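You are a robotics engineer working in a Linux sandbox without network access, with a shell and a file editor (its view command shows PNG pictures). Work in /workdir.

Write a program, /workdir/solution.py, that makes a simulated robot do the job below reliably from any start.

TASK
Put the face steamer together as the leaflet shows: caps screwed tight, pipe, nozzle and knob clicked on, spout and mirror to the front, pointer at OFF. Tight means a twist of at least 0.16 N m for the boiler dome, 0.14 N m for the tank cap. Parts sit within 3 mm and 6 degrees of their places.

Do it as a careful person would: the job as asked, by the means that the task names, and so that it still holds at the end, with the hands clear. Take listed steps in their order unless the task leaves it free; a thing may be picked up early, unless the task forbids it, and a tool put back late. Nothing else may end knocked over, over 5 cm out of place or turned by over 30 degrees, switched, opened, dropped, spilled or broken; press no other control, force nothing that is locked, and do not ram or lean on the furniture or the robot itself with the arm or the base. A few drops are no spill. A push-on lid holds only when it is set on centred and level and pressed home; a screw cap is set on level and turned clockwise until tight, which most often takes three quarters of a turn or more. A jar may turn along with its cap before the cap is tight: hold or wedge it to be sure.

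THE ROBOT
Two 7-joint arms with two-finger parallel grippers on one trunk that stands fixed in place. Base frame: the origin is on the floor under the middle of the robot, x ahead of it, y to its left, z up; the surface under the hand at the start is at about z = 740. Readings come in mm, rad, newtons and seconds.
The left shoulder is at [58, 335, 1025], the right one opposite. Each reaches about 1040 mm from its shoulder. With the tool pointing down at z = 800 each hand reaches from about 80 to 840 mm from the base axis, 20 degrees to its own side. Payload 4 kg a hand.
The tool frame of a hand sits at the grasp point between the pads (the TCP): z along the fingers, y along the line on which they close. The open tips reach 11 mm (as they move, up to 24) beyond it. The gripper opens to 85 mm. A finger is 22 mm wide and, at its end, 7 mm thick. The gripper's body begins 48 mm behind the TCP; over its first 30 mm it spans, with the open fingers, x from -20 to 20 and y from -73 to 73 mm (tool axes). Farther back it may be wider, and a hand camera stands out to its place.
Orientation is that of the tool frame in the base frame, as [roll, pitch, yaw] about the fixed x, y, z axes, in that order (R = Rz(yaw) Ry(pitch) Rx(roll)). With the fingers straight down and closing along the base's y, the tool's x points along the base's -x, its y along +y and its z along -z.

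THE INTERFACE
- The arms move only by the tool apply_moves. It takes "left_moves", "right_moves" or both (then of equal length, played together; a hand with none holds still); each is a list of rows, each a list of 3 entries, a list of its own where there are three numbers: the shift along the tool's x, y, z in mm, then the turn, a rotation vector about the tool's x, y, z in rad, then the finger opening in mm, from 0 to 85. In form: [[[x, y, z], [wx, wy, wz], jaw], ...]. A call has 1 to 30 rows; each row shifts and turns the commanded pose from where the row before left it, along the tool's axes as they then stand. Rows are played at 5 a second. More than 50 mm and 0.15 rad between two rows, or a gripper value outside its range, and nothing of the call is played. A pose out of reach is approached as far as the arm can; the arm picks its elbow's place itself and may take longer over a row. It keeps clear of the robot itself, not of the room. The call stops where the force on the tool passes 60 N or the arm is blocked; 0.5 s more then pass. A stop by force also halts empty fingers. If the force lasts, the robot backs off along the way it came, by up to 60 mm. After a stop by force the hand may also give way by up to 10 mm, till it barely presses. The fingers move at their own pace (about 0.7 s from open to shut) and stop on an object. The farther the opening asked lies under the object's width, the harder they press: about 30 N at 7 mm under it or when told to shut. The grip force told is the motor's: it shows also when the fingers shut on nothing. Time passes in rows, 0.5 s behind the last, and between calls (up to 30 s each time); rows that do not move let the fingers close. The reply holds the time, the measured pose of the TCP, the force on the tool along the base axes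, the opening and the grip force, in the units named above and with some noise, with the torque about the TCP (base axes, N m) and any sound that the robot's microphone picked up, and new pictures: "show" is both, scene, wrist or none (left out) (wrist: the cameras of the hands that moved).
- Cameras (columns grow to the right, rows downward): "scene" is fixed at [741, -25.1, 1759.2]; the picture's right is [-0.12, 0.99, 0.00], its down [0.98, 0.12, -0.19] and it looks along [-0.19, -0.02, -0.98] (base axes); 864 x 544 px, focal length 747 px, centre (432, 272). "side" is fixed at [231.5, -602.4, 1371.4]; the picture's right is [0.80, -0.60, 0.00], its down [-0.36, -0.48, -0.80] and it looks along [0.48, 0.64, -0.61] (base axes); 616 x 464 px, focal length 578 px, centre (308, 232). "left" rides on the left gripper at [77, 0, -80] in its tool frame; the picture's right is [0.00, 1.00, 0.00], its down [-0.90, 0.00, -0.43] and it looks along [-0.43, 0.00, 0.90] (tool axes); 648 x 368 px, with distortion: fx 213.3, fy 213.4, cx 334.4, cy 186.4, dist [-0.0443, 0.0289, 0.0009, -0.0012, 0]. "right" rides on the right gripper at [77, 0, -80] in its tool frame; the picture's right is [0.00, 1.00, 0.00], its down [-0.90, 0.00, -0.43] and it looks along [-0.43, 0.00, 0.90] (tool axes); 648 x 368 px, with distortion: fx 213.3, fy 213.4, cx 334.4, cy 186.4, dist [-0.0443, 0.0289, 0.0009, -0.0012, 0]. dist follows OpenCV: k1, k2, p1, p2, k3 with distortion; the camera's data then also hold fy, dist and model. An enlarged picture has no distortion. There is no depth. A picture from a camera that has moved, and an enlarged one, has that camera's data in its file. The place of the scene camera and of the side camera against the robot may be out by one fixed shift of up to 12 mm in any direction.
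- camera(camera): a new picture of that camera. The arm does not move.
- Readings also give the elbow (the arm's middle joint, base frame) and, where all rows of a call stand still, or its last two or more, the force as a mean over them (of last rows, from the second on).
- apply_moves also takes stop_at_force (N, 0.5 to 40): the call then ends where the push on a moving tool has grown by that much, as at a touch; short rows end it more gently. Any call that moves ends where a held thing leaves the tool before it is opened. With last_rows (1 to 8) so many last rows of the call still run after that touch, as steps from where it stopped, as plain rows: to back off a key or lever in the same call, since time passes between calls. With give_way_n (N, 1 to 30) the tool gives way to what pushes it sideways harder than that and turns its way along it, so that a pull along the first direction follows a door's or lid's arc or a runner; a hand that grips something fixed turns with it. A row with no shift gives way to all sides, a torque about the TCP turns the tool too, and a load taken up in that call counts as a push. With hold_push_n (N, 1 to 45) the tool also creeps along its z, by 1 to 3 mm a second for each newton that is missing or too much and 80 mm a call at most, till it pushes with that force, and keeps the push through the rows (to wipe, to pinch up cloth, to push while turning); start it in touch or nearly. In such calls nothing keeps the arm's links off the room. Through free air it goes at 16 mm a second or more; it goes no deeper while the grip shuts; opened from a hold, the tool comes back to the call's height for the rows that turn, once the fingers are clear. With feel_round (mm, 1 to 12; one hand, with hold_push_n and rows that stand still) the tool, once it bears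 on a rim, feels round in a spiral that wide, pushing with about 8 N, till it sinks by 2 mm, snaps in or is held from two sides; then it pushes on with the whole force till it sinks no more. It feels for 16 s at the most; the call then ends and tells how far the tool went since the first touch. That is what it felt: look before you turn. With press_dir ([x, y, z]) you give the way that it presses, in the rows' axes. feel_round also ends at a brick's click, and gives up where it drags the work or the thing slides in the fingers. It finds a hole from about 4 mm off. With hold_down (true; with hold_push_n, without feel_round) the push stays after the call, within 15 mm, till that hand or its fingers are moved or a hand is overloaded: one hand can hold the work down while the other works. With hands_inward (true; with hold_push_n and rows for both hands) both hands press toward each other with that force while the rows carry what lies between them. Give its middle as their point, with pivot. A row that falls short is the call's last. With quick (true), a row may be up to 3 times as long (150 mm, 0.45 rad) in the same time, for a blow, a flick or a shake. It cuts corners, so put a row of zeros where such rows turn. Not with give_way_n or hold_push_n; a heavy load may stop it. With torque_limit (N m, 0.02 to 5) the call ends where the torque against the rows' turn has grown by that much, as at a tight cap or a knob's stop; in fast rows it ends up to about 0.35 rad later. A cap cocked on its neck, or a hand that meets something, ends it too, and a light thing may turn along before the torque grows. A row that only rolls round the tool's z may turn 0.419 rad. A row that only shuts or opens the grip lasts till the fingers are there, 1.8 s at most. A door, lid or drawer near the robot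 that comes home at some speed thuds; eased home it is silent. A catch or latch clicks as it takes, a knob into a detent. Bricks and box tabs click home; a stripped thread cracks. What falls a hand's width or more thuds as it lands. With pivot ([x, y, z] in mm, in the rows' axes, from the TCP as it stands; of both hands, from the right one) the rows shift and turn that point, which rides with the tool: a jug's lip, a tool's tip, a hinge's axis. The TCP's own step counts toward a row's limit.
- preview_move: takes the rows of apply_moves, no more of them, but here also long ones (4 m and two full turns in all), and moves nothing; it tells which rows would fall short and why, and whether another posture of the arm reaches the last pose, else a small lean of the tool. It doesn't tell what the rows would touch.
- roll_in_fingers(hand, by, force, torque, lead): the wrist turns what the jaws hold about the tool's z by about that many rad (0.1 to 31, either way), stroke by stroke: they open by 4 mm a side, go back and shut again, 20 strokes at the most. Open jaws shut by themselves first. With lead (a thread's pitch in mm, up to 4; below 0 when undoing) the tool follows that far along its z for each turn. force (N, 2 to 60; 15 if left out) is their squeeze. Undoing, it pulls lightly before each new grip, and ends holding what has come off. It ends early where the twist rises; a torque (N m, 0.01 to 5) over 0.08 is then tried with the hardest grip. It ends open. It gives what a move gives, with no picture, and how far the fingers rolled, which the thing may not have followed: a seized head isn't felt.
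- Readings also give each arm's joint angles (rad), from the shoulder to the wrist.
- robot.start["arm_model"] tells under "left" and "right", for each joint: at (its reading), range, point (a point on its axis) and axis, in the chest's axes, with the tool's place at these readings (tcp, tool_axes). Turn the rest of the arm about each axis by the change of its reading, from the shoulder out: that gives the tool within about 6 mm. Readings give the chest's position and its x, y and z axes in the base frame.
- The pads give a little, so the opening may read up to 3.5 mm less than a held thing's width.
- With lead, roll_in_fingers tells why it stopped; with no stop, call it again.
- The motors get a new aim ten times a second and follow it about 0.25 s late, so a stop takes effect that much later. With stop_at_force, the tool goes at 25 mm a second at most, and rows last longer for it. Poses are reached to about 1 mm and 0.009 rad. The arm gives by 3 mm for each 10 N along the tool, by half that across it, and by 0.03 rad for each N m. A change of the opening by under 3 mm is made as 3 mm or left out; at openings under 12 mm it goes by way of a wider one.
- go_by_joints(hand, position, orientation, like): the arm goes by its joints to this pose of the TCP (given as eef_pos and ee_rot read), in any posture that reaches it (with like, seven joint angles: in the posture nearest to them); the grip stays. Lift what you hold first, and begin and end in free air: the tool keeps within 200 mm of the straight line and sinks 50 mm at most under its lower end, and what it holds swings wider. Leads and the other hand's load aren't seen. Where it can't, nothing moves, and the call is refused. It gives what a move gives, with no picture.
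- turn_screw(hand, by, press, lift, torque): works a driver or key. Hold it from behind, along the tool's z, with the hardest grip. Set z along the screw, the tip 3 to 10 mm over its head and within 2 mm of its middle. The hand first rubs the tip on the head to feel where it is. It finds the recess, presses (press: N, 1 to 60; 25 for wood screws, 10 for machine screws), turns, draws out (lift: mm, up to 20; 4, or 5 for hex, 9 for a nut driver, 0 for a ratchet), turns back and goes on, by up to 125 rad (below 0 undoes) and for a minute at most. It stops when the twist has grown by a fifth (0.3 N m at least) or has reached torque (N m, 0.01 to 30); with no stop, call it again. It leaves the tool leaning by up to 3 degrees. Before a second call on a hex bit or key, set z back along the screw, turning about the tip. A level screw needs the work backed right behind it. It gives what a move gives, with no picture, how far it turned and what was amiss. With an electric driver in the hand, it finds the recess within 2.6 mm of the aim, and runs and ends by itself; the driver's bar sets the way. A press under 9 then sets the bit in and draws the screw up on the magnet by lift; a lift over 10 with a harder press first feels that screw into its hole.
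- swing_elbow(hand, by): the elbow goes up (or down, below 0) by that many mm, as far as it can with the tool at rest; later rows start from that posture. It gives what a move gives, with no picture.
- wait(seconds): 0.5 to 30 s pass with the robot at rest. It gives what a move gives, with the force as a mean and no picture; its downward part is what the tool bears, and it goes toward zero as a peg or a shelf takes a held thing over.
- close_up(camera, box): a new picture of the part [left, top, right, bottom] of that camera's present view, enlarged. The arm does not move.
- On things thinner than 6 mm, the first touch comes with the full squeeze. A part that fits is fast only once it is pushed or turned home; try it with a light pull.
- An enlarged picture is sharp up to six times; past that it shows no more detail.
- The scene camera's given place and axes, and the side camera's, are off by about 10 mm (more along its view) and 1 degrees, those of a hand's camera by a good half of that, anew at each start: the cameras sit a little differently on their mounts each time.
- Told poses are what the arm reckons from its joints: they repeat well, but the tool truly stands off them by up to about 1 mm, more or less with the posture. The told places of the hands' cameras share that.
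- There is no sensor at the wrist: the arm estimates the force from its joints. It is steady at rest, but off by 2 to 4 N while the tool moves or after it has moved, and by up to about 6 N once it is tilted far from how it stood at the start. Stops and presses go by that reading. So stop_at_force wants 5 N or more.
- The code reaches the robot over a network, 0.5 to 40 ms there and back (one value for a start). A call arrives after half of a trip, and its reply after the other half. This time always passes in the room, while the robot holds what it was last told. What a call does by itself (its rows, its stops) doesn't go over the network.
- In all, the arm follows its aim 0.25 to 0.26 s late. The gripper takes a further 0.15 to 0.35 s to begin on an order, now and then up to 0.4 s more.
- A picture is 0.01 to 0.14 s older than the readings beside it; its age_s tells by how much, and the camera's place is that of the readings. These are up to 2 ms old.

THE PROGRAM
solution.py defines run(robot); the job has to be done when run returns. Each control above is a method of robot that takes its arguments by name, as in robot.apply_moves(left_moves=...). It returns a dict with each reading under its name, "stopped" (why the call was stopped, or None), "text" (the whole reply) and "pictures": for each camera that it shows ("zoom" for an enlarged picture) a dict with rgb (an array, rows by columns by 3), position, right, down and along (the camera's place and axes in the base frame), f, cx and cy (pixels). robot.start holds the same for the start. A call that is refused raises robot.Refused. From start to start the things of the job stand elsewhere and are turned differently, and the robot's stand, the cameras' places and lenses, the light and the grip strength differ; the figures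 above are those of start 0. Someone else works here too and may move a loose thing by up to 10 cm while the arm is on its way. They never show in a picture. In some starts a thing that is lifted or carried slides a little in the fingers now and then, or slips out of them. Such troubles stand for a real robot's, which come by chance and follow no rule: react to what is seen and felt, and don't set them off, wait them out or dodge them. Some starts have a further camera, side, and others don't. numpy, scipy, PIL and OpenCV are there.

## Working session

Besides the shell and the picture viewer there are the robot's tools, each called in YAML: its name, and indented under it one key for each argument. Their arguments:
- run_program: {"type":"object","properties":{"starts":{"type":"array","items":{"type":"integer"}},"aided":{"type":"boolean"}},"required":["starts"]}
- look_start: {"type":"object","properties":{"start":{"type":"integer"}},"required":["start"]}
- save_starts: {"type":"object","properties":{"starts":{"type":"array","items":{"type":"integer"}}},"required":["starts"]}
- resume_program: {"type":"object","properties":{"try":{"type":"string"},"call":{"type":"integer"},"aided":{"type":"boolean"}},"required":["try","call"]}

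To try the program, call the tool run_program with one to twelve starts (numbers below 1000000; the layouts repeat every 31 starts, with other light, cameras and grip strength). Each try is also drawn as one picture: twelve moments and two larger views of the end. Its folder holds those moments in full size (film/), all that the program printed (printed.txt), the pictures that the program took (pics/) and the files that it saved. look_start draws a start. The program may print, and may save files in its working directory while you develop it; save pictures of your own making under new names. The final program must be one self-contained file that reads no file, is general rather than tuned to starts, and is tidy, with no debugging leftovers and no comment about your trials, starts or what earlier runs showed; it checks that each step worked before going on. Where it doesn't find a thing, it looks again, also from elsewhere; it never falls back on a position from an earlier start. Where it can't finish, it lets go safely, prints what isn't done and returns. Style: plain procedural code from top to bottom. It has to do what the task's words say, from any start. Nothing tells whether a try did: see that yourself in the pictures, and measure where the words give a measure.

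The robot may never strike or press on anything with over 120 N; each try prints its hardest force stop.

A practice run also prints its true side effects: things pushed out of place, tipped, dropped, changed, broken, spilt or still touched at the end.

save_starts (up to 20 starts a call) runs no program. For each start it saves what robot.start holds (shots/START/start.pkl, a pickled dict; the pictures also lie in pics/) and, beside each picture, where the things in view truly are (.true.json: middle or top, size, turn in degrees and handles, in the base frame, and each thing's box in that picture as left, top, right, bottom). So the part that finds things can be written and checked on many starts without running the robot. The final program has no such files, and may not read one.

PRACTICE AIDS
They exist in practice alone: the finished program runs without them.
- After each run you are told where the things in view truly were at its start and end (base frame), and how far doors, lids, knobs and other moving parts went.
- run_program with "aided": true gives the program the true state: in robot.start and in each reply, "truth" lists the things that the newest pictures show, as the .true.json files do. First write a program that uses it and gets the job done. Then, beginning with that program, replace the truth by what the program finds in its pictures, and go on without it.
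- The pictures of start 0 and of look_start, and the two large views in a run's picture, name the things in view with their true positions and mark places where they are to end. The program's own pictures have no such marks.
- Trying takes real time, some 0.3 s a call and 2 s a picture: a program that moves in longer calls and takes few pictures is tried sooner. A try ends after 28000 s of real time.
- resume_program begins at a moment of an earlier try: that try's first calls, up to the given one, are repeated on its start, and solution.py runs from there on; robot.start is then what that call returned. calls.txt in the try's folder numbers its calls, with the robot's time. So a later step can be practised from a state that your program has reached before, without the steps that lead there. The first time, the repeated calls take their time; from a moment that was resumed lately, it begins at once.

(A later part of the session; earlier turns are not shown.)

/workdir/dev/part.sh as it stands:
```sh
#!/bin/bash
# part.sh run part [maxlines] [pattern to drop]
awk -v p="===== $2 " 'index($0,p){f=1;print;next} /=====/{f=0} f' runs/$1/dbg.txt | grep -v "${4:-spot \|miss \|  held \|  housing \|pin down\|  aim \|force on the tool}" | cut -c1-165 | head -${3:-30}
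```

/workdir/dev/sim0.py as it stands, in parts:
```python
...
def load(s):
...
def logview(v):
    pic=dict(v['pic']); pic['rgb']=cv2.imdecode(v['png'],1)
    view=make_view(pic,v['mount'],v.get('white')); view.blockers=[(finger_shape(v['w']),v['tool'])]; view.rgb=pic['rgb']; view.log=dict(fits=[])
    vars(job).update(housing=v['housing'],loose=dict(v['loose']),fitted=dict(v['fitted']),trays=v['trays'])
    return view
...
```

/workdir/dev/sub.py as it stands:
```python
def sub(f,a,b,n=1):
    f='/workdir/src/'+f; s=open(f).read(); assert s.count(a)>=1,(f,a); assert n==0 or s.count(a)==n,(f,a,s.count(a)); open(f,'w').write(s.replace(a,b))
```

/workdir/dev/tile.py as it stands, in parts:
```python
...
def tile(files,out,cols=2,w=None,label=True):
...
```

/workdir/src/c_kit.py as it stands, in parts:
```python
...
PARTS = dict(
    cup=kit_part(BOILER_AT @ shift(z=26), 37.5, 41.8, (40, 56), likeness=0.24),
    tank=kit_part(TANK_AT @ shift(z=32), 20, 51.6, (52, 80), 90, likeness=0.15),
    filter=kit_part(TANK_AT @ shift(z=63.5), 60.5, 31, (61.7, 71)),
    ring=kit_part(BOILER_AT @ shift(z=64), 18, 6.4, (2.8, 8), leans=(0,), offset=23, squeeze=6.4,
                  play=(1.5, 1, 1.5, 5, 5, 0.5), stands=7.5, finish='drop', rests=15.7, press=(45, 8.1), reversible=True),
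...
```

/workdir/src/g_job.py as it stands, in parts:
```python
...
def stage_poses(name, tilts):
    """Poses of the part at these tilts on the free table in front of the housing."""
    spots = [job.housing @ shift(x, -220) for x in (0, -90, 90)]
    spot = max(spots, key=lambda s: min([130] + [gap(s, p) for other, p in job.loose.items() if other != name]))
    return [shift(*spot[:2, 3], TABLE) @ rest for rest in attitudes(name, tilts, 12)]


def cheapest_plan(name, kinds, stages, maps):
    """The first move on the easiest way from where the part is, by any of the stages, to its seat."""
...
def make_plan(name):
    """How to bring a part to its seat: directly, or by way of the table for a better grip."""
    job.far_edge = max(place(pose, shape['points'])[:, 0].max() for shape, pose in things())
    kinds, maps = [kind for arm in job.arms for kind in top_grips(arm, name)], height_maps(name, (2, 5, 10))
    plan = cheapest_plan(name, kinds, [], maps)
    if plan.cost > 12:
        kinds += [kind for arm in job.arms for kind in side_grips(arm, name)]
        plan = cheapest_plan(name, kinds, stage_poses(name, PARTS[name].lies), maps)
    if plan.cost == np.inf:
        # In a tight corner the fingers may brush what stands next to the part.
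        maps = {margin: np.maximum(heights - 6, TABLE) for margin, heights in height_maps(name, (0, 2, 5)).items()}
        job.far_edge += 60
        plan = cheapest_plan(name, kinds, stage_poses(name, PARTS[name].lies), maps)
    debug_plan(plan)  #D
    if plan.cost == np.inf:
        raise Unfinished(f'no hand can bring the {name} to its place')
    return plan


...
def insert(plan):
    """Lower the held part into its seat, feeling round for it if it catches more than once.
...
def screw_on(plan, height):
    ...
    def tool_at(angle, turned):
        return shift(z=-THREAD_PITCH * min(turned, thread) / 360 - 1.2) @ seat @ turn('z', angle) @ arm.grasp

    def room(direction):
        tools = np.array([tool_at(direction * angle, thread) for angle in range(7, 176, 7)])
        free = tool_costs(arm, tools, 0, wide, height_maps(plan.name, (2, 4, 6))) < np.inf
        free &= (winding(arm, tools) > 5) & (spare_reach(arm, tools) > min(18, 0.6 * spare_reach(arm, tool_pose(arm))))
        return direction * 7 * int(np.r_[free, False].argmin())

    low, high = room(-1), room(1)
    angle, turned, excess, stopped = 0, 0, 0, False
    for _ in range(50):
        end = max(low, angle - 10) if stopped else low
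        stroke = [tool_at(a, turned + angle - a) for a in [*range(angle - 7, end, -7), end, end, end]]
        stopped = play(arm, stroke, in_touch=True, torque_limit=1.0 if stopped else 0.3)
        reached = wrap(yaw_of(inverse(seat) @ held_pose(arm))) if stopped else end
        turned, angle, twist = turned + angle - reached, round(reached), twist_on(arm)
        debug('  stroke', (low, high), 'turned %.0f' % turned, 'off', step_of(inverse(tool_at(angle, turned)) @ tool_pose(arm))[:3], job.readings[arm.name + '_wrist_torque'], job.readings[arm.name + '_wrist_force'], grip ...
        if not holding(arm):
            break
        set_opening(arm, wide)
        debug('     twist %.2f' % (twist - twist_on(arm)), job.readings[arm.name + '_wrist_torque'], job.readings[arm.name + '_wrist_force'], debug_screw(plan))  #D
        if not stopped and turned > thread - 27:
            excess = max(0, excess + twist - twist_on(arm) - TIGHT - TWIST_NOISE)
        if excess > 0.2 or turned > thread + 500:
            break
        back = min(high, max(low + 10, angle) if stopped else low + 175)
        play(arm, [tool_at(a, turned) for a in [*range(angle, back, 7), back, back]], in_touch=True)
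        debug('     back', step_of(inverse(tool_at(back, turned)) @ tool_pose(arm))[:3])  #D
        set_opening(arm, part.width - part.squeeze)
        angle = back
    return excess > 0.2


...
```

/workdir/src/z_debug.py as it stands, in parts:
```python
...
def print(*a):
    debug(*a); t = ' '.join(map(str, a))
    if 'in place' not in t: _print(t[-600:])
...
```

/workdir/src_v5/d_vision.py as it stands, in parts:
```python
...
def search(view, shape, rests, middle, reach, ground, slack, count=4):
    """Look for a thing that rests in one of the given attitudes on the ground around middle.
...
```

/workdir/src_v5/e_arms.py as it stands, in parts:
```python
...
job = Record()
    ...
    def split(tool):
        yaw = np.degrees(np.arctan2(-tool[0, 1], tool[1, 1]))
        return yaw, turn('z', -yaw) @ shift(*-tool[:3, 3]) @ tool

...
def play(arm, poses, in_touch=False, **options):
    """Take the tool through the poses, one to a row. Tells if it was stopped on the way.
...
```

View /tmp/v.png

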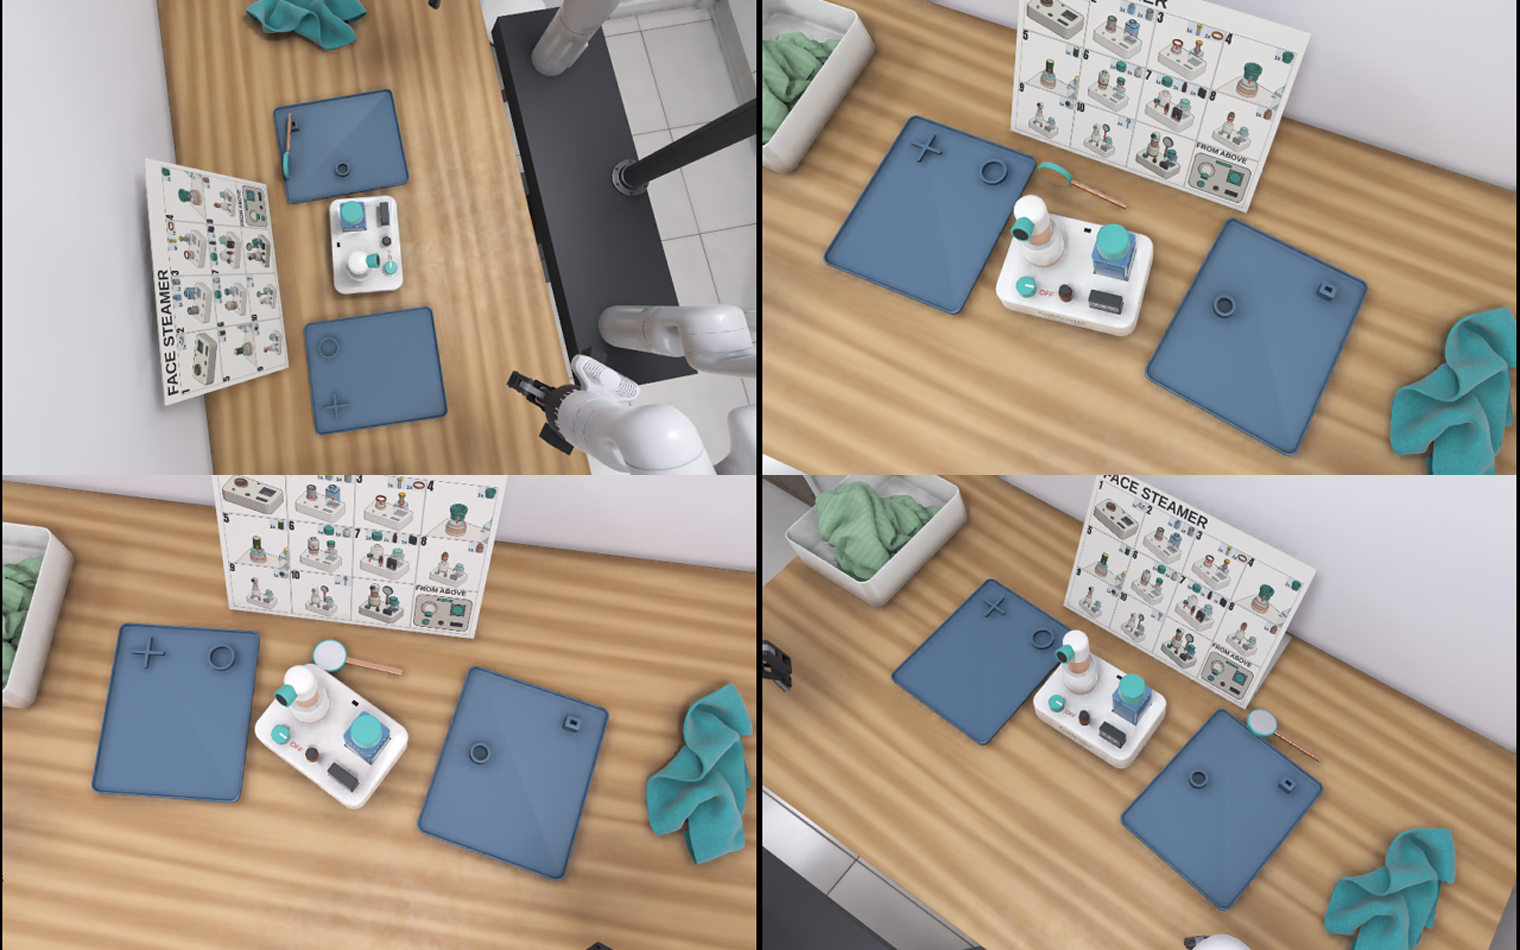

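```bash
cd /workdir && dev/part.sh 024_start196 cap 75 "spot \|miss \|  held \|  housing \|pin down\|  aim \|force on the tool\|doubt\|     back"; grep -h -B1 "left the tool" runs/0{09,1[3-9],2[0-4]}_*/dbg.txt | grep -c "left the tool";  for f in runs/0{09,1[3-9],2[0-4]}_*/dbg.txt; do awk '/=====/{p=$4} /left the tool/{print p}' $f; done | sort | uniq -c | tr '\n' ' '
```

```text
[245 449] ===== cap real 946 cpu 42
[245 449] plan cap right cost 1.4 w 44.6 lean 0 tilt 0->0 tool 0/-0->0/0 wind 41->79 bend 38->83 
[250 462]   hover 0.52 [-0.08  0.04  0.02  0.    0.01 -0.  ] true-est [-0.8 -0.5  0.1] tilt 0/0 yaw 0
[253 467]   grip 43.60 20.80 [ 0.25  0.15 -0.31  0.21 -0.12  0.2 ]
[256 472]        chose 0.62 w 43.60 true-est [-1.   0.1  0.8] tilt 0/1 yaw 0
[258 474]        chose 0.57 w 43.60 true-est [-1.2  0.6  0.1] tilt 0/0 yaw 0
[262 479]   down [-0.54 -0.53  4.51 -0.04  0.11 -0.05] [2.3, 0.9, 4.2]
[263 484]   stroke (-161, 70) turned 161 off [-0.97  0.2  -0.94] [-0.32, 0.12, -0.08] [1.7, 1.5, 4.4] 43.60
[264 486]      twist 0.01 [-0.27, 0.26, -0.09] [1.4, 2.2, 0.0] 
[267 503]   stroke (-161, 70) turned 336 off [-1.28  0.64  1.1 ] [-0.09, -0.03, -0.01] [3.1, 2.0, 4.1] 44.40
[268 505]      twist 0.03 [0.0, 0.24, -0.04] [1.4, 0.3, 0.4] 
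[271 518]   stroke (-161, 70) turned 511 off [-0.52  0.53  2.04] [-0.17, 0.24, -0.09] [4.0, 1.5, 4.3] 44.80
[272 519]      twist 0.03 [-0.14, 0.4, -0.12] [1.9, 1.7, 1.2] 
[275 529]    ! stopped in row 4 (right hand): the torque grew by the amount asked
[275 529]   stroke (-161, 70) turned 535 off [ 0.83 -0.41  3.34] [-0.09, 0.31, -0.08] [1.0, 1.1, -0.3] 44.80
[276 530]      twist 0.00 [-0.08, 0.28, -0.08] [1.0, 1.2, -0.3] 
[279 534]   stroke (-161, 70) turned 545 off [-0.9   0.22 -0.2 ] [-0.39, 0.19, 0.38] [1.9, -1.5, 0.6] 44.80
[280 535]      twist 0.32 [-0.15, 0.44, 0.06] [1.5, -0.3, 0.2] 
[283 540]    ! stopped in row 2 (right hand): the torque grew by the amount asked
[283 540]   stroke (-161, 70) turned 547 off [ 0.67 -0.03 -0.2 ] [-0.27, 0.18, -0.18] [0.8, 1.7, 1.7] 44.80
[284 541]      twist -0.15 [-0.25, 0.19, -0.03] [0.8, 1.2, 1.5] 
[287 545]   stroke (-161, 70) turned 557 off [-0.42 -0.42 -0.1 ] [-0.04, 0.14, 0.3] [1.8, 0.0, 0.2] 44.00
[288 547]      twist 0.22 [0.0, 0.3, 0.08] [1.4, 0.3, 0.4] 
[291 550]    ! stopped in row 2 (right hand): the torque grew by the amount asked
[291 550]   stroke (-161, 70) turned 559 off [-0.81 -0.12 -0.1 ] [0.05, 0.04, 0.03] [0.1, -0.5, 1.0] 44.80
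[292 551]      twist -0.09 [0.05, 0.04, 0.12] [0.2, -0.3, 0.6] 
[295 556]   stroke (-161, 70) turned 569 off [-0.11 -0.02 -0.4 ] [-0.03, 0.22, 0.06] [1.9, -0.2, 1.5] 44.00
[296 557]      twist 0.17 [-0.04, 0.22, -0.11] [1.6, -0.2, 1.5] 
[299 560]    ! stopped in row 2 (right hand): the torque grew by the amount asked
[299 560]   stroke (-161, 70) turned 570 off [ 0.03 -0.02 -0.5 ] [-0.3, 0.25, -0.17] [-0.4, 2.3, -0.3] 44.40
[300 562]      twist -0.24 [-0.27, 0.28, 0.07] [0.4, 1.6, -0.4] 
[303 566]   stroke (-161, 70) turned 580 off [-1.02 -0.04 -0.2 ] [-0.22, 0.17, 0.25] [1.2, 0.8, 0.6] 44.40
[304 567]      twist 0.23 [-0.22, 0.26, 0.02] [1.3, 1.7, 0.5] 
[307 571]    ! stopped in row 2 (right hand): the torque grew by the amount asked
[307 571]   stroke (-161, 70) turned 581 off [-0.34  0.14 -0.4 ] [-0.36, 0.28, -0.26] [0.8, 3.8, 0.9] 44.80
[308 572]      twist -0.14 [-0.3, 0.15, -0.12] [1.2, 2.3, 0.3] 
[311 576]   stroke (-161, 70) turned 591 off [-0.03  0.06  0.1 ] [-0.03, 0.47, -0.01] [1.2, 3.3, 0.6] 44.40
[312 578]      twist 0.05 [-0.2, 0.41, -0.06] [2.1, 1.9, 0.0] 
[315 581]    ! stopped in row 2 (right hand): the torque grew by the amount asked
[315 581]   stroke (-161, 70) turned 594 off [ 0.23  0.05 -0.2 ] [-0.39, 0.33, -0.19] [0.3, 2.7, 0.1] 44.40
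[316 582]      twist -0.12 [-0.32, 0.37, -0.07] [2.0, 2.0, -0.4] 
[319 587]   stroke (-161, 70) turned 604 off [-1.03  0.12 -0.4 ] [-0.44, 0.11, 0.15] [2.7, 1.3, 0.7] 44.00
[320 588]      twist 0.23 [-0.26, 0.03, -0.08] [-0.2, 1.4, -0.3] 
[323 592]    ! stopped in row 2 (right hand): the torque grew by the amount asked
[323 592]   stroke (-161, 70) turned 606 off [-0.21  0.16 -0.4 ] [0.08, 0.43, -0.14] [1.7, 0.5, 0.4] 44.40
[324 593]      twist -0.25 [0.07, 0.42, 0.11] [1.8, 0.3, 0.5] 
[327 596]   stroke (-161, 70) turned 616 off [-1.03 -0.03  0.3 ] [-0.37, 0.44, 0.27] [3.1, 1.5, -0.2] 44.00
[328 597]      twist 0.14 [-0.41, 0.47, 0.13] [2.3, 2.8, -0.2] 
[331 601]    ! stopped in row 2 (right hand): the torque grew by the amount asked
[331 601]   stroke (-161, 70) turned 618 off [ 0.64  0.25 -0.51] [-0.19, 0.53, -0.22] [-0.4, 2.4, 0.6] 44.80
[332 602]      twist -0.04 [-0.05, 0.63, -0.18] [2.6, 0.7, 0.6] 
[335 607]   stroke (-161, 70) turned 628 off [-0.91 -0.32  0.1 ] [-0.24, 0.39, -0.04] [3.3, 0.9, 1.7] 44.00
[336 608]      twist 0.06 [-0.1, 0.42, -0.1] [1.5, 0.8, 0.8] 
[339 612]    ! stopped in row 2 (right hand): the torque grew by the amount asked
[339 612]   stroke (-161, 70) turned 632 off [ 1.27  0.19 -0.71] [-0.22, 0.13, -0.24] [-2.4, 3.7, 0.4] 44.00
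[340 613]      twist -0.17 [-0.31, 0.19, -0.07] [1.2, 1.9, -1.4] 
[343 617]   stroke (-161, 70) turned 642 off [-1.49 -0.24  0.51] [0.01, 0.2, 0.18] [1.8, 1.0, 0.9] 44.00
[344 618]      twist 0.20 [-0.07, 0.2, -0.02] [1.2, 1.2, 0.6] 
[347 622]    ! stopped in row 2 (right hand): the torque grew by the amount asked
[347 622]   stroke (-161, 70) turned 644 off [-0.89 -0.06  0.3 ] [-0.27, 0.44, -0.28] [1.0, 2.7, -0.9] 44.40
[348 624]      twist -0.27 [-0.25, 0.46, -0.01] [2.7, 1.7, -0.6] 
[351 627]   stroke (-161, 70) turned 654 off [-0.56 -0.41  0.  ] [-0.16, -0.04, 0.14] [2.0, 0.7, 0.1] 44.00
[352 628]      twist 0.10 [-0.13, 0.09, 0.04] [0.2, 1.0, 0.0] 
[355 632]    ! stopped in row 2 (right hand): the torque grew by the amount asked
[355 632]   stroke (-161, 70) turned 657 off [ 0.2  -0.45 -0.4 ] [-0.02, 0.49, -0.04] [1.5, 1.1, -0.2] 44.80
[356 633]      twist -0.14 [-0.14, 0.43, 0.1] [2.1, 1.8, -1.0] 
[359 638]   stroke (-161, 70) turned 667 off [-0.64  0.45  0.  ] [-0.36, 0.69, 0.21] [2.3, 1.3, 0.5] 44.00
[360 639]      twist 0.04 [-0.36, 0.68, 0.17] [2.7, 1.5, 0.5] 
[363 643]    ! stopped in row 2 (right hand): the torque grew by the amount asked
[363 643]   stroke (-161, 70) turned 668 off [-0.36  0.28  0.3 ] [-0.01, 0.18, -0.15] [1.1, 0.7, 1.1] 44.80
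[364 644]      twist -0.12 [0.0, 0.15, -0.03] [1.5, 0.6, 1.0] 
[367 649]   stroke (-161, 70) turned 678 off [ 0.75  0.09 -0.01] [0.03, 0.14, 0.04] [1.4, 3.1, 0.1] 44.00
[368 650]      twist 0.06 [-0.22, 0.5, -0.02] [2.6, 2.2, 0.0] 
[371 653]    ! stopped in row 2 (right hand): the torque grew by the amount asked
[371 653]   stroke (-161, 70) turned 680 off [-0.21  0.16 -0.3 ] [-0.04, 0.26, -0.13] [0.3, 0.2, -0.6] 44.80
29
      4 battery       3 cucumber       1 cup       4 dome       1 filter       2 mirror       1 nozzle       8 pipe       2 ring       2 tank       1 vial grep: runs/009_*/dbg.txt: No such file or directory
awk: fatal: cannot open file `runs/009_*/dbg.txt' for reading: No such file or directory
```

```bash
cd /workdir && dev/part.sh 024_start199 cap 60 "spot \|miss \|  held \|  housing \|pin down\|  aim \|force on the tool\|doubt\|     back"
```

```text
[260 502] ===== cap real 1070 cpu 59
[260 502] plan cap right cost 0.7 w 44.6 lean 0 tilt 0->0 tool 0/-0->0/0 wind 47->57 bend 40->80 
[265 515]   hover 0.57 [-0.13 -0.01 -0.12  0.    0.01 -0.  ] true-est [-0.2 -0.3  0.3] tilt 0/0 yaw 0
[268 520]   grip 44.70 24.60 [ 0.05  0.51  0.52  0.2  -0.01 -0.  ]
[271 525]        chose 0.63 w 44.70 true-est [-0.1  0.5  0.7] tilt 0/0 yaw 0
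[273 526]        chose 0.64 w 44.70 true-est [0.1 0.5 0.4] tilt 0/0 yaw 0
[277 531]   down [ 0.15 -0.28  4.7   0.   -0.01  0.  ] [0.1, -1.1, 4.1]
[278 540]   stroke (-175, 49) turned 175 off [-0.03 -0.42 -1.36] [0.15, 0.04, -0.01] [-1.8, -0.5, 5.1] 44.70
[279 542]      twist 0.04 [0.17, 0.02, -0.05] [-0.1, -1.1, 0.8] 
[282 556]   stroke (-175, 49) turned 350 off [ 0.2  -0.42 -0.12] [0.0, 0.1, 0.05] [-3.1, 0.2, 3.5] 44.70
[283 558]      twist 0.10 [0.09, -0.19, -0.05] [-1.9, -1.0, 1.8] 
[286 571]   stroke (-175, 49) turned 525 off [-0.29 -0.73  1.23] [0.28, 0.03, 0.14] [-3.8, -2.3, 3.5] 44.40
[287 573]      twist 0.08 [0.3, -0.09, 0.06] [-1.3, -1.7, 0.3] 
[290 582]    ! stopped in row 4 (right hand): the torque grew by the amount asked
[290 582]   stroke (-175, 49) turned 544 off [0.62 0.21 2.7 ] [0.38, -0.27, -0.18] [-1.2, -1.5, 0.5] 44.10
[291 583]      twist 0.00 [0.35, -0.26, -0.18] [-1.3, -1.6, 0.5] 
[294 587]   stroke (-175, 49) turned 554 off [-0.3   0.06 -0.3 ] [0.27, -0.08, 0.38] [0.0, -1.3, -0.4] 44.70
[295 589]      twist 0.36 [0.33, -0.09, 0.02] [-0.1, -0.9, -0.2] 
[298 593]    ! stopped in row 2 (right hand): the torque grew by the amount asked
[298 593]   stroke (-175, 49) turned 556 off [-0.72 -0.02 -0.4 ] [0.33, -0.12, -0.2] [-1.0, -1.3, 1.0] 44.70
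[299 594]      twist -0.23 [0.31, -0.12, 0.03] [-1.2, -1.6, 0.9] 
[302 598]   stroke (-175, 49) turned 566 off [ 1.14 -0.08  0.2 ] [0.16, -0.1, 0.14] [-3.1, -0.6, -0.3] 44.70
[303 599]      twist 0.20 [0.17, -0.08, -0.06] [-0.8, -1.5, 0.4] 
[306 603]    ! stopped in row 2 (right hand): the torque grew by the amount asked
[306 603]   stroke (-175, 49) turned 569 off [ 0.15 -0.   -0.  ] [0.23, -0.02, -0.11] [-0.1, -2.0, -0.5] 44.70
[307 604]      twist -0.12 [0.29, 0.06, 0.01] [0.0, -2.1, -0.5] 
[310 608]   stroke (-175, 49) turned 579 off [-0.42 -0.11 -0.1 ] [0.34, -0.1, 0.13] [-0.1, -3.4, 0.4] 44.40
[311 610]      twist 0.11 [0.2, -0.05, 0.02] [-0.8, -1.3, -0.6] 
[314 614]    ! stopped in row 2 (right hand): the torque grew by the amount asked
[314 614]   stroke (-175, 49) turned 580 off [ 0.28  0.05 -0.2 ] [0.23, -0.04, -0.18] [-0.5, -1.0, -0.3] 44.70
[315 615]      twist -0.21 [0.21, -0.04, 0.03] [-0.3, -1.1, -0.3] 
[318 619]   stroke (-175, 49) turned 590 off [ 0.22 -0.02 -0.4 ] [0.14, -0.14, 0.22] [-0.4, -1.2, 1.1] 44.70
[319 620]      twist 0.24 [0.1, -0.14, -0.02] [-1.1, -0.7, 0.7] 
[322 623]    ! stopped in row 2 (right hand): the torque grew by the amount asked
[322 623]   stroke (-175, 49) turned 592 off [ 0.23 -0.04 -0.  ] [0.19, 0.06, -0.15] [-0.7, -1.1, 0.7] 44.70
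[323 624]      twist -0.13 [0.17, -0.01, -0.02] [-0.1, -1.2, 0.4] 
[326 628]   stroke (-175, 49) turned 602 off [-0.48 -0.18 -0.1 ] [0.24, -0.04, 0.31] [1.5, -3.3, -0.7] 44.70
[327 629]      twist 0.25 [0.27, -0.11, 0.06] [-0.3, -2.1, -0.9] 
[330 633]    ! stopped in row 2 (right hand): the torque grew by the amount asked
[330 633]   stroke (-175, 49) turned 602 off [-0.1  -0.18 -0.1 ] [0.13, -0.32, -0.09] [-1.3, -0.4, 0.1] 44.70
[331 634]      twist -0.13 [0.1, -0.33, 0.04] [-1.5, -0.7, 0.1] 
[334 638]   stroke (-175, 49) turned 612 off [ 0.28  0.2  -0.2 ] [0.31, 0.12, 0.3] [0.7, -1.6, 0.8] 44.70
[335 639]      twist 0.23 [0.22, 0.09, 0.07] [1.0, -1.1, 0.9] 
[338 643]    ! stopped in row 2 (right hand): the torque grew by the amount asked
[338 643]   stroke (-175, 49) turned 615 off [0.04 0.19 0.6 ] [0.23, -0.15, -0.05] [-1.0, -1.8, 0.9] 44.70
[339 644]      twist -0.17 [0.18, -0.16, 0.12] [-1.2, -1.1, 1.5] 
[342 648]   stroke (-175, 49) turned 625 off [ 0.22 -0.32 -0.5 ] [0.28, 0.0, 0.08] [0.9, -1.7, -0.4] 44.40
[343 649]      twist 0.15 [0.28, 0.04, -0.07] [0.1, -1.2, -0.5] 
[346 653]    ! stopped in row 2 (right hand): the torque grew by the amount asked
[346 653]   stroke (-175, 49) turned 626 off [ 0.53 -0.12 -0.2 ] [0.14, 0.01, -0.16] [-1.1, -0.4, 0.5] 44.70
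[347 654]      twist -0.19 [0.12, 0.0, 0.03] [-0.9, -0.4, 0.3] 
[350 658]   stroke (-175, 49) turned 636 off [ 0.08 -0.16 -0.2 ] [0.23, 0.11, 0.17] [0.1, -1.6, 0.3] 44.70
[351 660]      twist 0.22 [0.22, 0.13, -0.05] [0.1, -1.5, 0.1] 
[354 663]    ! stopped in row 2 (right hand): the torque grew by the amount asked
[354 663]   stroke (-175, 49) turned 637 off [-0.05 -0.1  -0.3 ] [0.28, -0.03, -0.05] [-0.6, -1.6, 0.0] 44.70
[355 664]      twist -0.12 [0.27, -0.05, 0.07] [-0.4, -1.6, -0.1] 
[358 668]   stroke (-175, 49) turned 647 off [-0.77  0.1  -0.5 ] [-0.29, -0.08, 0.18] [-0.9, -2.0, 0.2] 44.40
[359 669]      twist 0.16 [0.05, 0.02, 0.02] [-0.3, -0.5, -0.8] 
[362 673]    ! stopped in row 2 (right hand): the torque grew by the amount asked
[362 673]   stroke (-175, 49) turned 650 off [-0.8   0.05 -0.1 ] [0.0, 0.1, -0.12] [0.5, 0.1, -0.8] 44.70
```

```bash
cd /workdir && cat dev/t_screw.py; grep -l "twist.*yaw" runs/*/dbg.txt | head; for s in 196 199; do dev/part.sh 024_start$s cap 900 "spot \|miss \|  held \|  housing \|pin down\|  aim \|force on the tool\|doubt\|     back" | grep -v "stroke\|stopped in" | awk '/twist/{printf "%s ", $4; next} {print}' | cut -c1-400; done
```

```text
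import re,sys,glob
for d in sys.argv[1:]:
    import os
    f=d+'/dbg.txt' if os.path.exists(d+'/dbg.txt') else d+'/printed.txt'
    t=open(f).read()
    for n in ('dome','cap'):
        m=re.search(r'===== %s(.*?)(=====|\Z)'%n,t,re.S)
        if not m: continue
        s=m.group(1); out=[]; stop=False
        for l in s.splitlines():
            if 'torque grew' in l: stop=True
            a=re.search(r'stroke (\(.*?\)) turned (-?\d+)',l)
            if a: cur=a.group(2)+('!' if stop else ''); stop=False; rng=a.group(1)
            a=re.search(r'twist (-?[\d.]+)',l)
            if a: out.append(cur+':'+a.group(1).replace('0.','.'))
        g=re.search(r'grip [\d.]+ ([\d.]+)',s); c=re.findall(r'check .*?\[(.*?)\]',s); lean=re.search(r'lean (-?\d+)',s).group(1)
        print(d[-2:],n,'F'+g.group(1)[:2],'L'+lean,'z'+(c[-1].split()[2] if c else '?'),' '.join(out))
[245 449] ===== cap real 946 cpu 42
[245 449] plan cap right cost 1.4 w 44.6 lean 0 tilt 0->0 tool 0/-0->0/0 wind 41->79 bend 38->83 
[250 462]   hover 0.52 [-0.08  0.04  0.02  0.    0.01 -0.  ] true-est [-0.8 -0.5  0.1] tilt 0/0 yaw 0
[253 467]   grip 43.60 20.80 [ 0.25  0.15 -0.31  0.21 -0.12  0.2 ]
[256 472]        chose 0.62 w 43.60 true-est [-1.   0.1  0.8] tilt 0/1 yaw 0
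[258 474]        chose 0.57 w 43.60 true-est [-1.2  0.6  0.1] tilt 0/0 yaw 0
[262 479]   down [-0.54 -0.53  4.51 -0.04  0.11 -0.05] [2.3, 0.9, 4.2]
0.01 0.03 0.03 0.00 0.32 -0.15 0.22 -0.09 0.17 -0.24 0.23 -0.14 0.05 -0.12 0.23 -0.25 0.14 -0.04 0.06 -0.17 0.20 -0.27 0.10 -0.14 0.04 -0.12 0.06 -0.09 0.19 -0.08 0.07 -0.05 0.01 -0.08 0.17 -0.13 0.20 -0.20 0.16 -0.32 0.26 -0.07 0.16 -0.18 0.16 -0.16 0.19 -0.09 0.12 -0.17 [465 774]   check 0.54/0.54 [ 0.04 -0.14  0.36  0.14  0.24  0.  ] [-0.14 -0.12  0.6   0.13  0.43  0.  ] true-est [-0.5 -0.3  0.
[469 781]   grip 44.00 21.40 [ 0.03  0.51  0.37 -0.15 -0.27 -0.1 ]
-0.15 0.44 -0.16 0.19 -0.26 0.19 -0.15 0.13 -0.19 0.05 -0.12 0.16 -0.09 0.26 -0.24 0.14 -0.20 0.19 -0.15 0.11 -0.13 0.11 -0.19 0.11 -0.14 0.06 -0.12 0.14 -0.21 0.04 -0.16 0.18 -0.16 0.18 -0.26 0.19 -0.20 0.17 -0.15 0.12 -0.27 0.16 -0.17 0.15 -0.22 0.18 0.02 0.51 [662 1028]   check 0.51/0.51 [ 0.28 -0.2   0.58  0.03  0.33  0.  ] [ 0.18 -0.16  0.75 -0.    0.43  0.  ] true-est [-0.5 -0.5  0.3] tilt 0
[662 1028] The cap is in place.
[260 502] ===== cap real 1070 cpu 59
[260 502] plan cap right cost 0.7 w 44.6 lean 0 tilt 0->0 tool 0/-0->0/0 wind 47->57 bend 40->80 
[265 515]   hover 0.57 [-0.13 -0.01 -0.12  0.    0.01 -0.  ] true-est [-0.2 -0.3  0.3] tilt 0/0 yaw 0
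[268 520]   grip 44.70 24.60 [ 0.05  0.51  0.52  0.2  -0.01 -0.  ]
[271 525]        chose 0.63 w 44.70 true-est [-0.1  0.5  0.7] tilt 0/0 yaw 0
[273 526]        chose 0.64 w 44.70 true-est [0.1 0.5 0.4] tilt 0/0 yaw 0
[277 531]   down [ 0.15 -0.28  4.7   0.   -0.01  0.  ] [0.1, -1.1, 4.1]
0.04 0.10 0.08 0.00 0.36 -0.23 0.20 -0.12 0.11 -0.21 0.24 -0.13 0.25 -0.13 0.23 -0.17 0.15 -0.19 0.22 -0.12 0.16 -0.14 0.13 -0.17 0.25 -0.14 0.15 -0.16 0.14 -0.16 0.18 -0.10 0.19 -0.13 0.24 -0.13 0.24 -0.16 0.20 -0.12 0.16 -0.25 0.15 -0.14 0.20 -0.16 0.17 -0.03 0.18 -0.19 [480 820]   check 0.60/0.60 [ 0.05 -0.17  0.57  0.21  0.07  0.  ] [-0.11 -0.08  0.89  0.29  0.08 -0.  ] true-est [0.6 0.3 0.4] 
[484 827]   grip 44.70 24.40 [-0.07  0.09 -0.21  0.06 -0.34  0.12]
-0.23 0.32 -0.14 0.19 -0.24 0.13 -0.14 0.20 -0.19 0.22 -0.13 0.11 -0.25 0.18 -0.06 0.18 -0.15 0.18 -0.18 0.29 -0.11 0.44 [573 936]   check 0.56/0.55 [ 0.16 -0.14  0.6  -0.02  0.39  0.  ] [ 0.04 -0.04  0.86 -0.04  0.51  0.  ] true-est [0.5 0.2 0.4] tilt 0/0 yaw 0
[573 936] The cap is in place.
```

```bash
cd /workdir && python3 - <<'E'
import re,glob
for f in sorted(glob.glob('runs/02[024]_*/dbg.txt')):
    part=None; out={}; st=False; g={}
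    for l in open(f):
        if '=====' in l: part=l.split()[3]
        if part not in('cap','dome'): continue
        if '  grip ' in l: g[part]=l.split()[4]
        if 'torque grew' in l: st=True
        m=re.search(r'stroke .* turned (-?\d+)',l)
        if m: t=int(m[1])
        m=re.search(r'twist (-?[\d.]+)',l)
        if m: out.setdefault(part,[]).append(('%d!'%t if st else '')+'%d'%round(float(m[1])*100) if not st else '%d!(%d)'%(t,round(float(m[1])*100))); st=False
    print(f[5:17],' | '.join('%s g%s %s'%(p,g[p][:2],' '.join(v[:11])) for p,v in out.items()))
E
```

```text
020_start124 dome g36 2 -3 3 525!(-8) 24 538!(-21) 69 | cap g36 4 7 1 3 2 531!(-16) 25 543!(-11) 23 554!(-9) 30
020_start125 dome g23 1 4 0 543!(-22) 80 | cap g27 10 3 4 543!(-6) 55
020_start127 dome g32 1 14 2 474!(3) -1 533!(-24) 78 | cap g35 -15 4 -6 -5 0 -1 -6 -25 -2 -4 494!(0)
020_start128 dome g24 16 5 -19 541!(-42) 33 551!(-21) 559!(-18) 79 | cap g23 3 5 524!(8) 17 540!(-22) 46
020_start132 dome g43 2 1 390!(0) -3 533!(-17) 74 | cap g39 -11 1 -6 13 -3 2 -1 15 532!(-3) 29 546!(-16)
020_start135 dome g21 1 -2 -4 -1 -1 2 26 540!(-25) 21 551!(-19) 52 | cap g19 5 2 -4 9 16 -10 -9 -7 -4 -7 13
020_start138 dome g31 2 7 -1 439!(-1) -24 527!(-13) 23 539!(-18) 8 549!(-40) 46 | cap g31 -13 6 189!(1) 0 -1 16 -11 545!(-4) 9 556!(-3) 52
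020_start139 dome g28 -3 -5 -21 -5 -7 9 10 3 12 542!(-24) 54 | cap g28 -6 -3 7 6 -3 525!(0) 24 542!(-6) 61
020_start140 dome g42 -6 6 8 8 2 10 532!(-26) 86 | cap g42 2 0 2 542!(6) 548!(1) 552!(-4) 81
020_start141 dome g25 -8 -3 0 521!(0) 21 536!(-17) 46 | cap g25 2 -7 -8 19 7 528!(-18) 21 545!(-15) 59
020_start142 dome g30 22 12 -2 528!(-38) 18 542!(2) 60 | cap g30 2 294!(-1) -1 1 542!(0) 78
020_start143 dome g33 18 1 283!(-5) -7 3 480!(1) 1 541!(-17) 70 | cap g34 7 4 477!(0) -1 541!(-1) 62
022_start155 dome g27 1 4 1 541!(-14) 56 | cap g27 1 -2 20 531!(-20) 29 543!(-12) 55
022_start156 dome g24 15 0 12 539!(-37) 63 | cap g25 7 4 -18 545!(-14) 69
022_start157 dome g23 3 9 -11 540!(-18) 76 | cap g29 -7 1 21 533!(0) 44
022_start158 dome g31 2 -8 -5 533!(-31) 88 | cap g31 1 -8 -12 -1 13 -8 7 4 -2 33 544!(-16)
022_start159 dome g20 10 1 3 540!(-16) 26 550!(-13) 49 | cap g19 7 5 4 2 541!(-6) 6 553!(-11) 55
022_start160 dome g41 9 2 -2 541!(-23) 63 | cap g37 10 0 2 4 -2 5 542!(-13) 550!(1) 77
022_start161 dome g23 4 2 -5 464!(-2) -2 541!(-19) 68 | cap g26 3 -1 3 526!(-2) 20 544!(-7) 42 555!(-10) 65
022_start163 dome g31 12 6 0 537!(-30) 91 | cap g30 15 9 2 0 1 4 12 -8 9 538!(-1) 74
022_start166 dome g29 3 0 0 1 5 7 519!(-9) 27 540!(-29) 48 | cap g24 5 -2 -1 1 0 -13 3 -1 19 17 -3
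022_start170 dome g31 4 2 2 3 4 -2 3 6 22 537!(16) 81 | cap g30 -1 0 5 8 9 4 535!(-30) 61
022_start171 dome g27 4 37!(0) 10 3 3 -2 2 2 540!(-8) 20 551!(-12) | cap g26 4 4 -6 551!(-10) 57
022_start174 dome g21 -1 1 3 541!(-30) 36 551!(-17) 28 562!(-22) 40 | cap g24 4 23 11 524!(0) 15 543!(-12) 17 555!(10) 31 568!(-18) 43
024_start188 dome g26 12 10 5 544!(-13) 78 | cap g30 4 4 11 548!(-4) 62
024_start191 dome g24 4 6 5 526!(-17) 27 542!(-21) 87 | cap g24 3 13 15 4 7 -3 -5 21 545!(-27) 40 555!(-10)
024_start192 dome g23 12 2 2 529!(-23) 28 541!(-18) 68 | cap g23 6 -4 6 541!(-2) 46
024_start193 dome g40 -3 5 5 14 -1 -3 539!(-12) 547!(7) 551!(-33) 94 | cap g33 12 1 11 543!(-22) 59
024_start195 dome g30 11 -9 19 539!(-15) 47 | cap g37 26 -1 5 543!(-3) 98
024_start196 dome g24 6 -6 0 527!(-26) 21 540!(-29) 81 | cap g21 1 3 3 535!(0) 32 547!(-15) 22 559!(-9) 17 570!(-24) 23
024_start197 dome g21 3 -2 -3 6 -3 -15 23 543!(-21) 60 | cap g20 13 -4 6 1 -4 3 367!(4) 13 1 -2 526!(-4)
024_start198 dome g23 6 -1 -3 3 1 2 542!(-9) 61 | cap g26 4 5 6 544!(-11) 81
024_start199 dome g24 16!(-3) -5 0 3 540!(-26) 34 550!(-7) 31 | cap g24 4 10 8 544!(0) 36 556!(-23) 20 569!(-12) 11 580!(-21) 24
024_start200 dome g21 -14 -12 -3 532!(-20) 57 | cap g22 9 7 2 536!(-17) 38 551!(-1) 28
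024_start203 dome g20 10 -9 -4 532!(-9) 27 542!(-23) 43 | cap g20 6 2 -10 3 0 543!(-7) 7 556!(-8) 54
024_start204 dome g28 3 -1 265!(0) 2 -7 552!(-10) 94 | cap g28 38!(-1) 2 18 -1 552!(0) 53
```

```bash
cd /workdir && export OMP_NUM_THREADS=1; python3 - <<'E'
exec(open('dev/sub.py').read())
sub('g_job.py', """    angle, turned, excess, stopped = 0, 0, 0, False
    for _ in range(50):
        end = max(low, angle - 10) if stopped else low
        stroke = [tool_at(a, turned + angle - a) for a in [*range(angle - 7, end, -7), end, end, end]]
        stopped = play(arm, stroke, in_touch=True, torque_limit=1.0 if stopped else 0.3)
""", """    angle, turned, excess, short_strokes = 0, 0, 0, 0
    for _ in range(50):
        end = max(low, angle - 8) if short_strokes else low
        stroke = [tool_at(a, turned + angle - a) for a in [*range(angle - 7, end, -7), end, end, end]]
        stopped = play(arm, stroke, in_touch=True, torque_limit=1.0 if short_strokes else 0.3)
        # A stopped hand backs off and takes the cap along, so the last bit is done in short strokes.
        short_strokes = 4 if stopped else max(short_strokes - 1, 0)
""")
sub('g_job.py', "max(low + 10, angle) if stopped else low + 175)", "max(low + 8, angle) if short_strokes else low + 175)")
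E
cat > dev/t_lost.py <<'E'
# t_lost.py name run_dirs : plan from the last sighting
exec(open('/workdir/dev/sim0.py').read())
def debug(*a): print('   ',' '.join(map(str,a)))
name=sys.argv[1]
for d in sys.argv[2:]:
    load(int(d.split('start')[1])%31)
    vs=[v for v in pickle.load(open(d+'/log.pkl','rb'))['views'] if v.get('about',[None])[0]==name]
    logview(vs[-1]); job.loose[name]=[f for f in vs[-1]['fits'] if f[0]==name][-1][1]; p=job.loose[name]; print(d,p[:3,3],'axis',p[:3,2],'normal',p[:3,1])
    for k in range(5):
        try: plan=make_plan(name)
        except Unfinished as e: break
        if plan.stage is None: break
        job.loose[name]=plan.stage
E
sed -i "s/^        plan = cheapest_plan(name, kinds, stage_poses(name, PARTS\[name\].lies), maps)\n    debug_plan/X/" src/g_job.py
python3 - <<'E'
exec(open('dev/sub.py').read())
sub('g_job.py', """        job.far_edge += 60
        plan = cheapest_plan(name, kinds, stage_poses(name, PARTS[name].lies), maps)
""", """        job.far_edge += 60
        plan = cheapest_plan(name, kinds, stage_poses(name, (0, 90, 180)), maps)
""")
E
python3 dev/t_lost.py mirror runs/024_start1{88,91,97,99} runs/022_start155; python3 - <<'E'
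import cv2,sys,glob
sys.path.insert(0,'dev')
from tile import tile
fs=sorted(glob.glob('runs/024_start193/heat_*mirror.png')); print(fs, sorted(glob.glob('runs/024_start193/pics/*scene.png')))
tile([cv2.imread(fs[0]),cv2.imread(sorted(glob.glob('runs/024_start193/pics/*scene.png'))[-1])],'/tmp/v.png',2,800)
E
```

```text
runs/024_start188 [ 710.52 -286.78  767.48] axis [0.19 0.98 0.04] normal [ 0.98 -0.19  0.  ]
    plan mirror right cost 22.0 w 9.4 lean -115 tilt 88->90 tool 37/0->35/0 wind 73->49 bend 58->42 staged
    plan mirror right cost 13.3 w 9.4 lean -85 tilt 90->0 tool -25/0->65/0 wind 139->29 bend 71->73 staged
    plan mirror left cost 2.5 w 58.0 lean 0 tilt 0->0 tool 0/0->0/0 wind 70->21 bend 45->81 
runs/024_start191 [785.28  23.66 741.44] axis [0.   0.98 0.21] normal [ 1.   -0.01  0.01]
    plan mirror left cost 17.6 w 9.4 lean 5 tilt 78->0 tool 48/-1->-30/0 wind 78->141 bend 84->82 staged
    plan mirror right cost 7.6 w 58.0 lean 8 tilt 0->0 tool -8/18->-8/18 wind 41->15 bend 24->71 
runs/024_start197 [ 834.75 -373.51  742.31] axis [0.01 1.   0.07] normal [-0.19  0.07 -0.98]
    plan mirror right cost 34.6 w 58.1 lean -135 tilt 86->90 tool 41/-12->45/0 wind 101->36 bend 70->78 staged
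    plan mirror left cost 20.4 w 58.1 lean -55 tilt 90->0 tool -35/0->50/20 wind 144->45 bend 38->55 staged
    plan mirror right cost 6.7 w 58.0 lean 15 tilt 0->0 tool -14/18->-14/18 wind 146->21 bend 48->57 
runs/024_start199 [565.     4.61 743.31] axis [-0.97 -0.17  0.2 ] normal [-0.18  0.98  0.  ]
    plan mirror right cost 16.4 w 9.4 lean -35 tilt 79->0 tool -12/0->67/0 wind 47->19 bend 24->69 staged
    plan mirror right cost 4.4 w 58.0 lean 8 tilt 0->0 tool -8/10->-8/10 wind 27->28 bend 35->69 
runs/022_start155 [ 818.41 -372.71  743.83] axis [-0.24  0.97  0.01] normal [ 0.04  0.02 -1.  ]
    plan mirror right cost 22.3 w 9.5 lean -55 tilt 89->0 tool -34/3->55/0 wind 103->28 bend 77->62 staged
    plan mirror right cost 8.0 w 58.0 lean -8 tilt 0->0 tool 8/-18->8/-18 wind 103->200 bend 77->62 
['runs/024_start193/heat_430_mirror.png', 'runs/024_start193/heat_476_mirror.png'] ['runs/024_start193/pics/000_scene.png', 'runs/024_start193/pics/006_scene.png', 'runs/024_start193/pics/079_scene.png', 'runs/024_start193/pics/153_scene.png', 'runs/024_start193/pics/476_scene.png', 'runs/024_start193/pics/527_scene.png']
```

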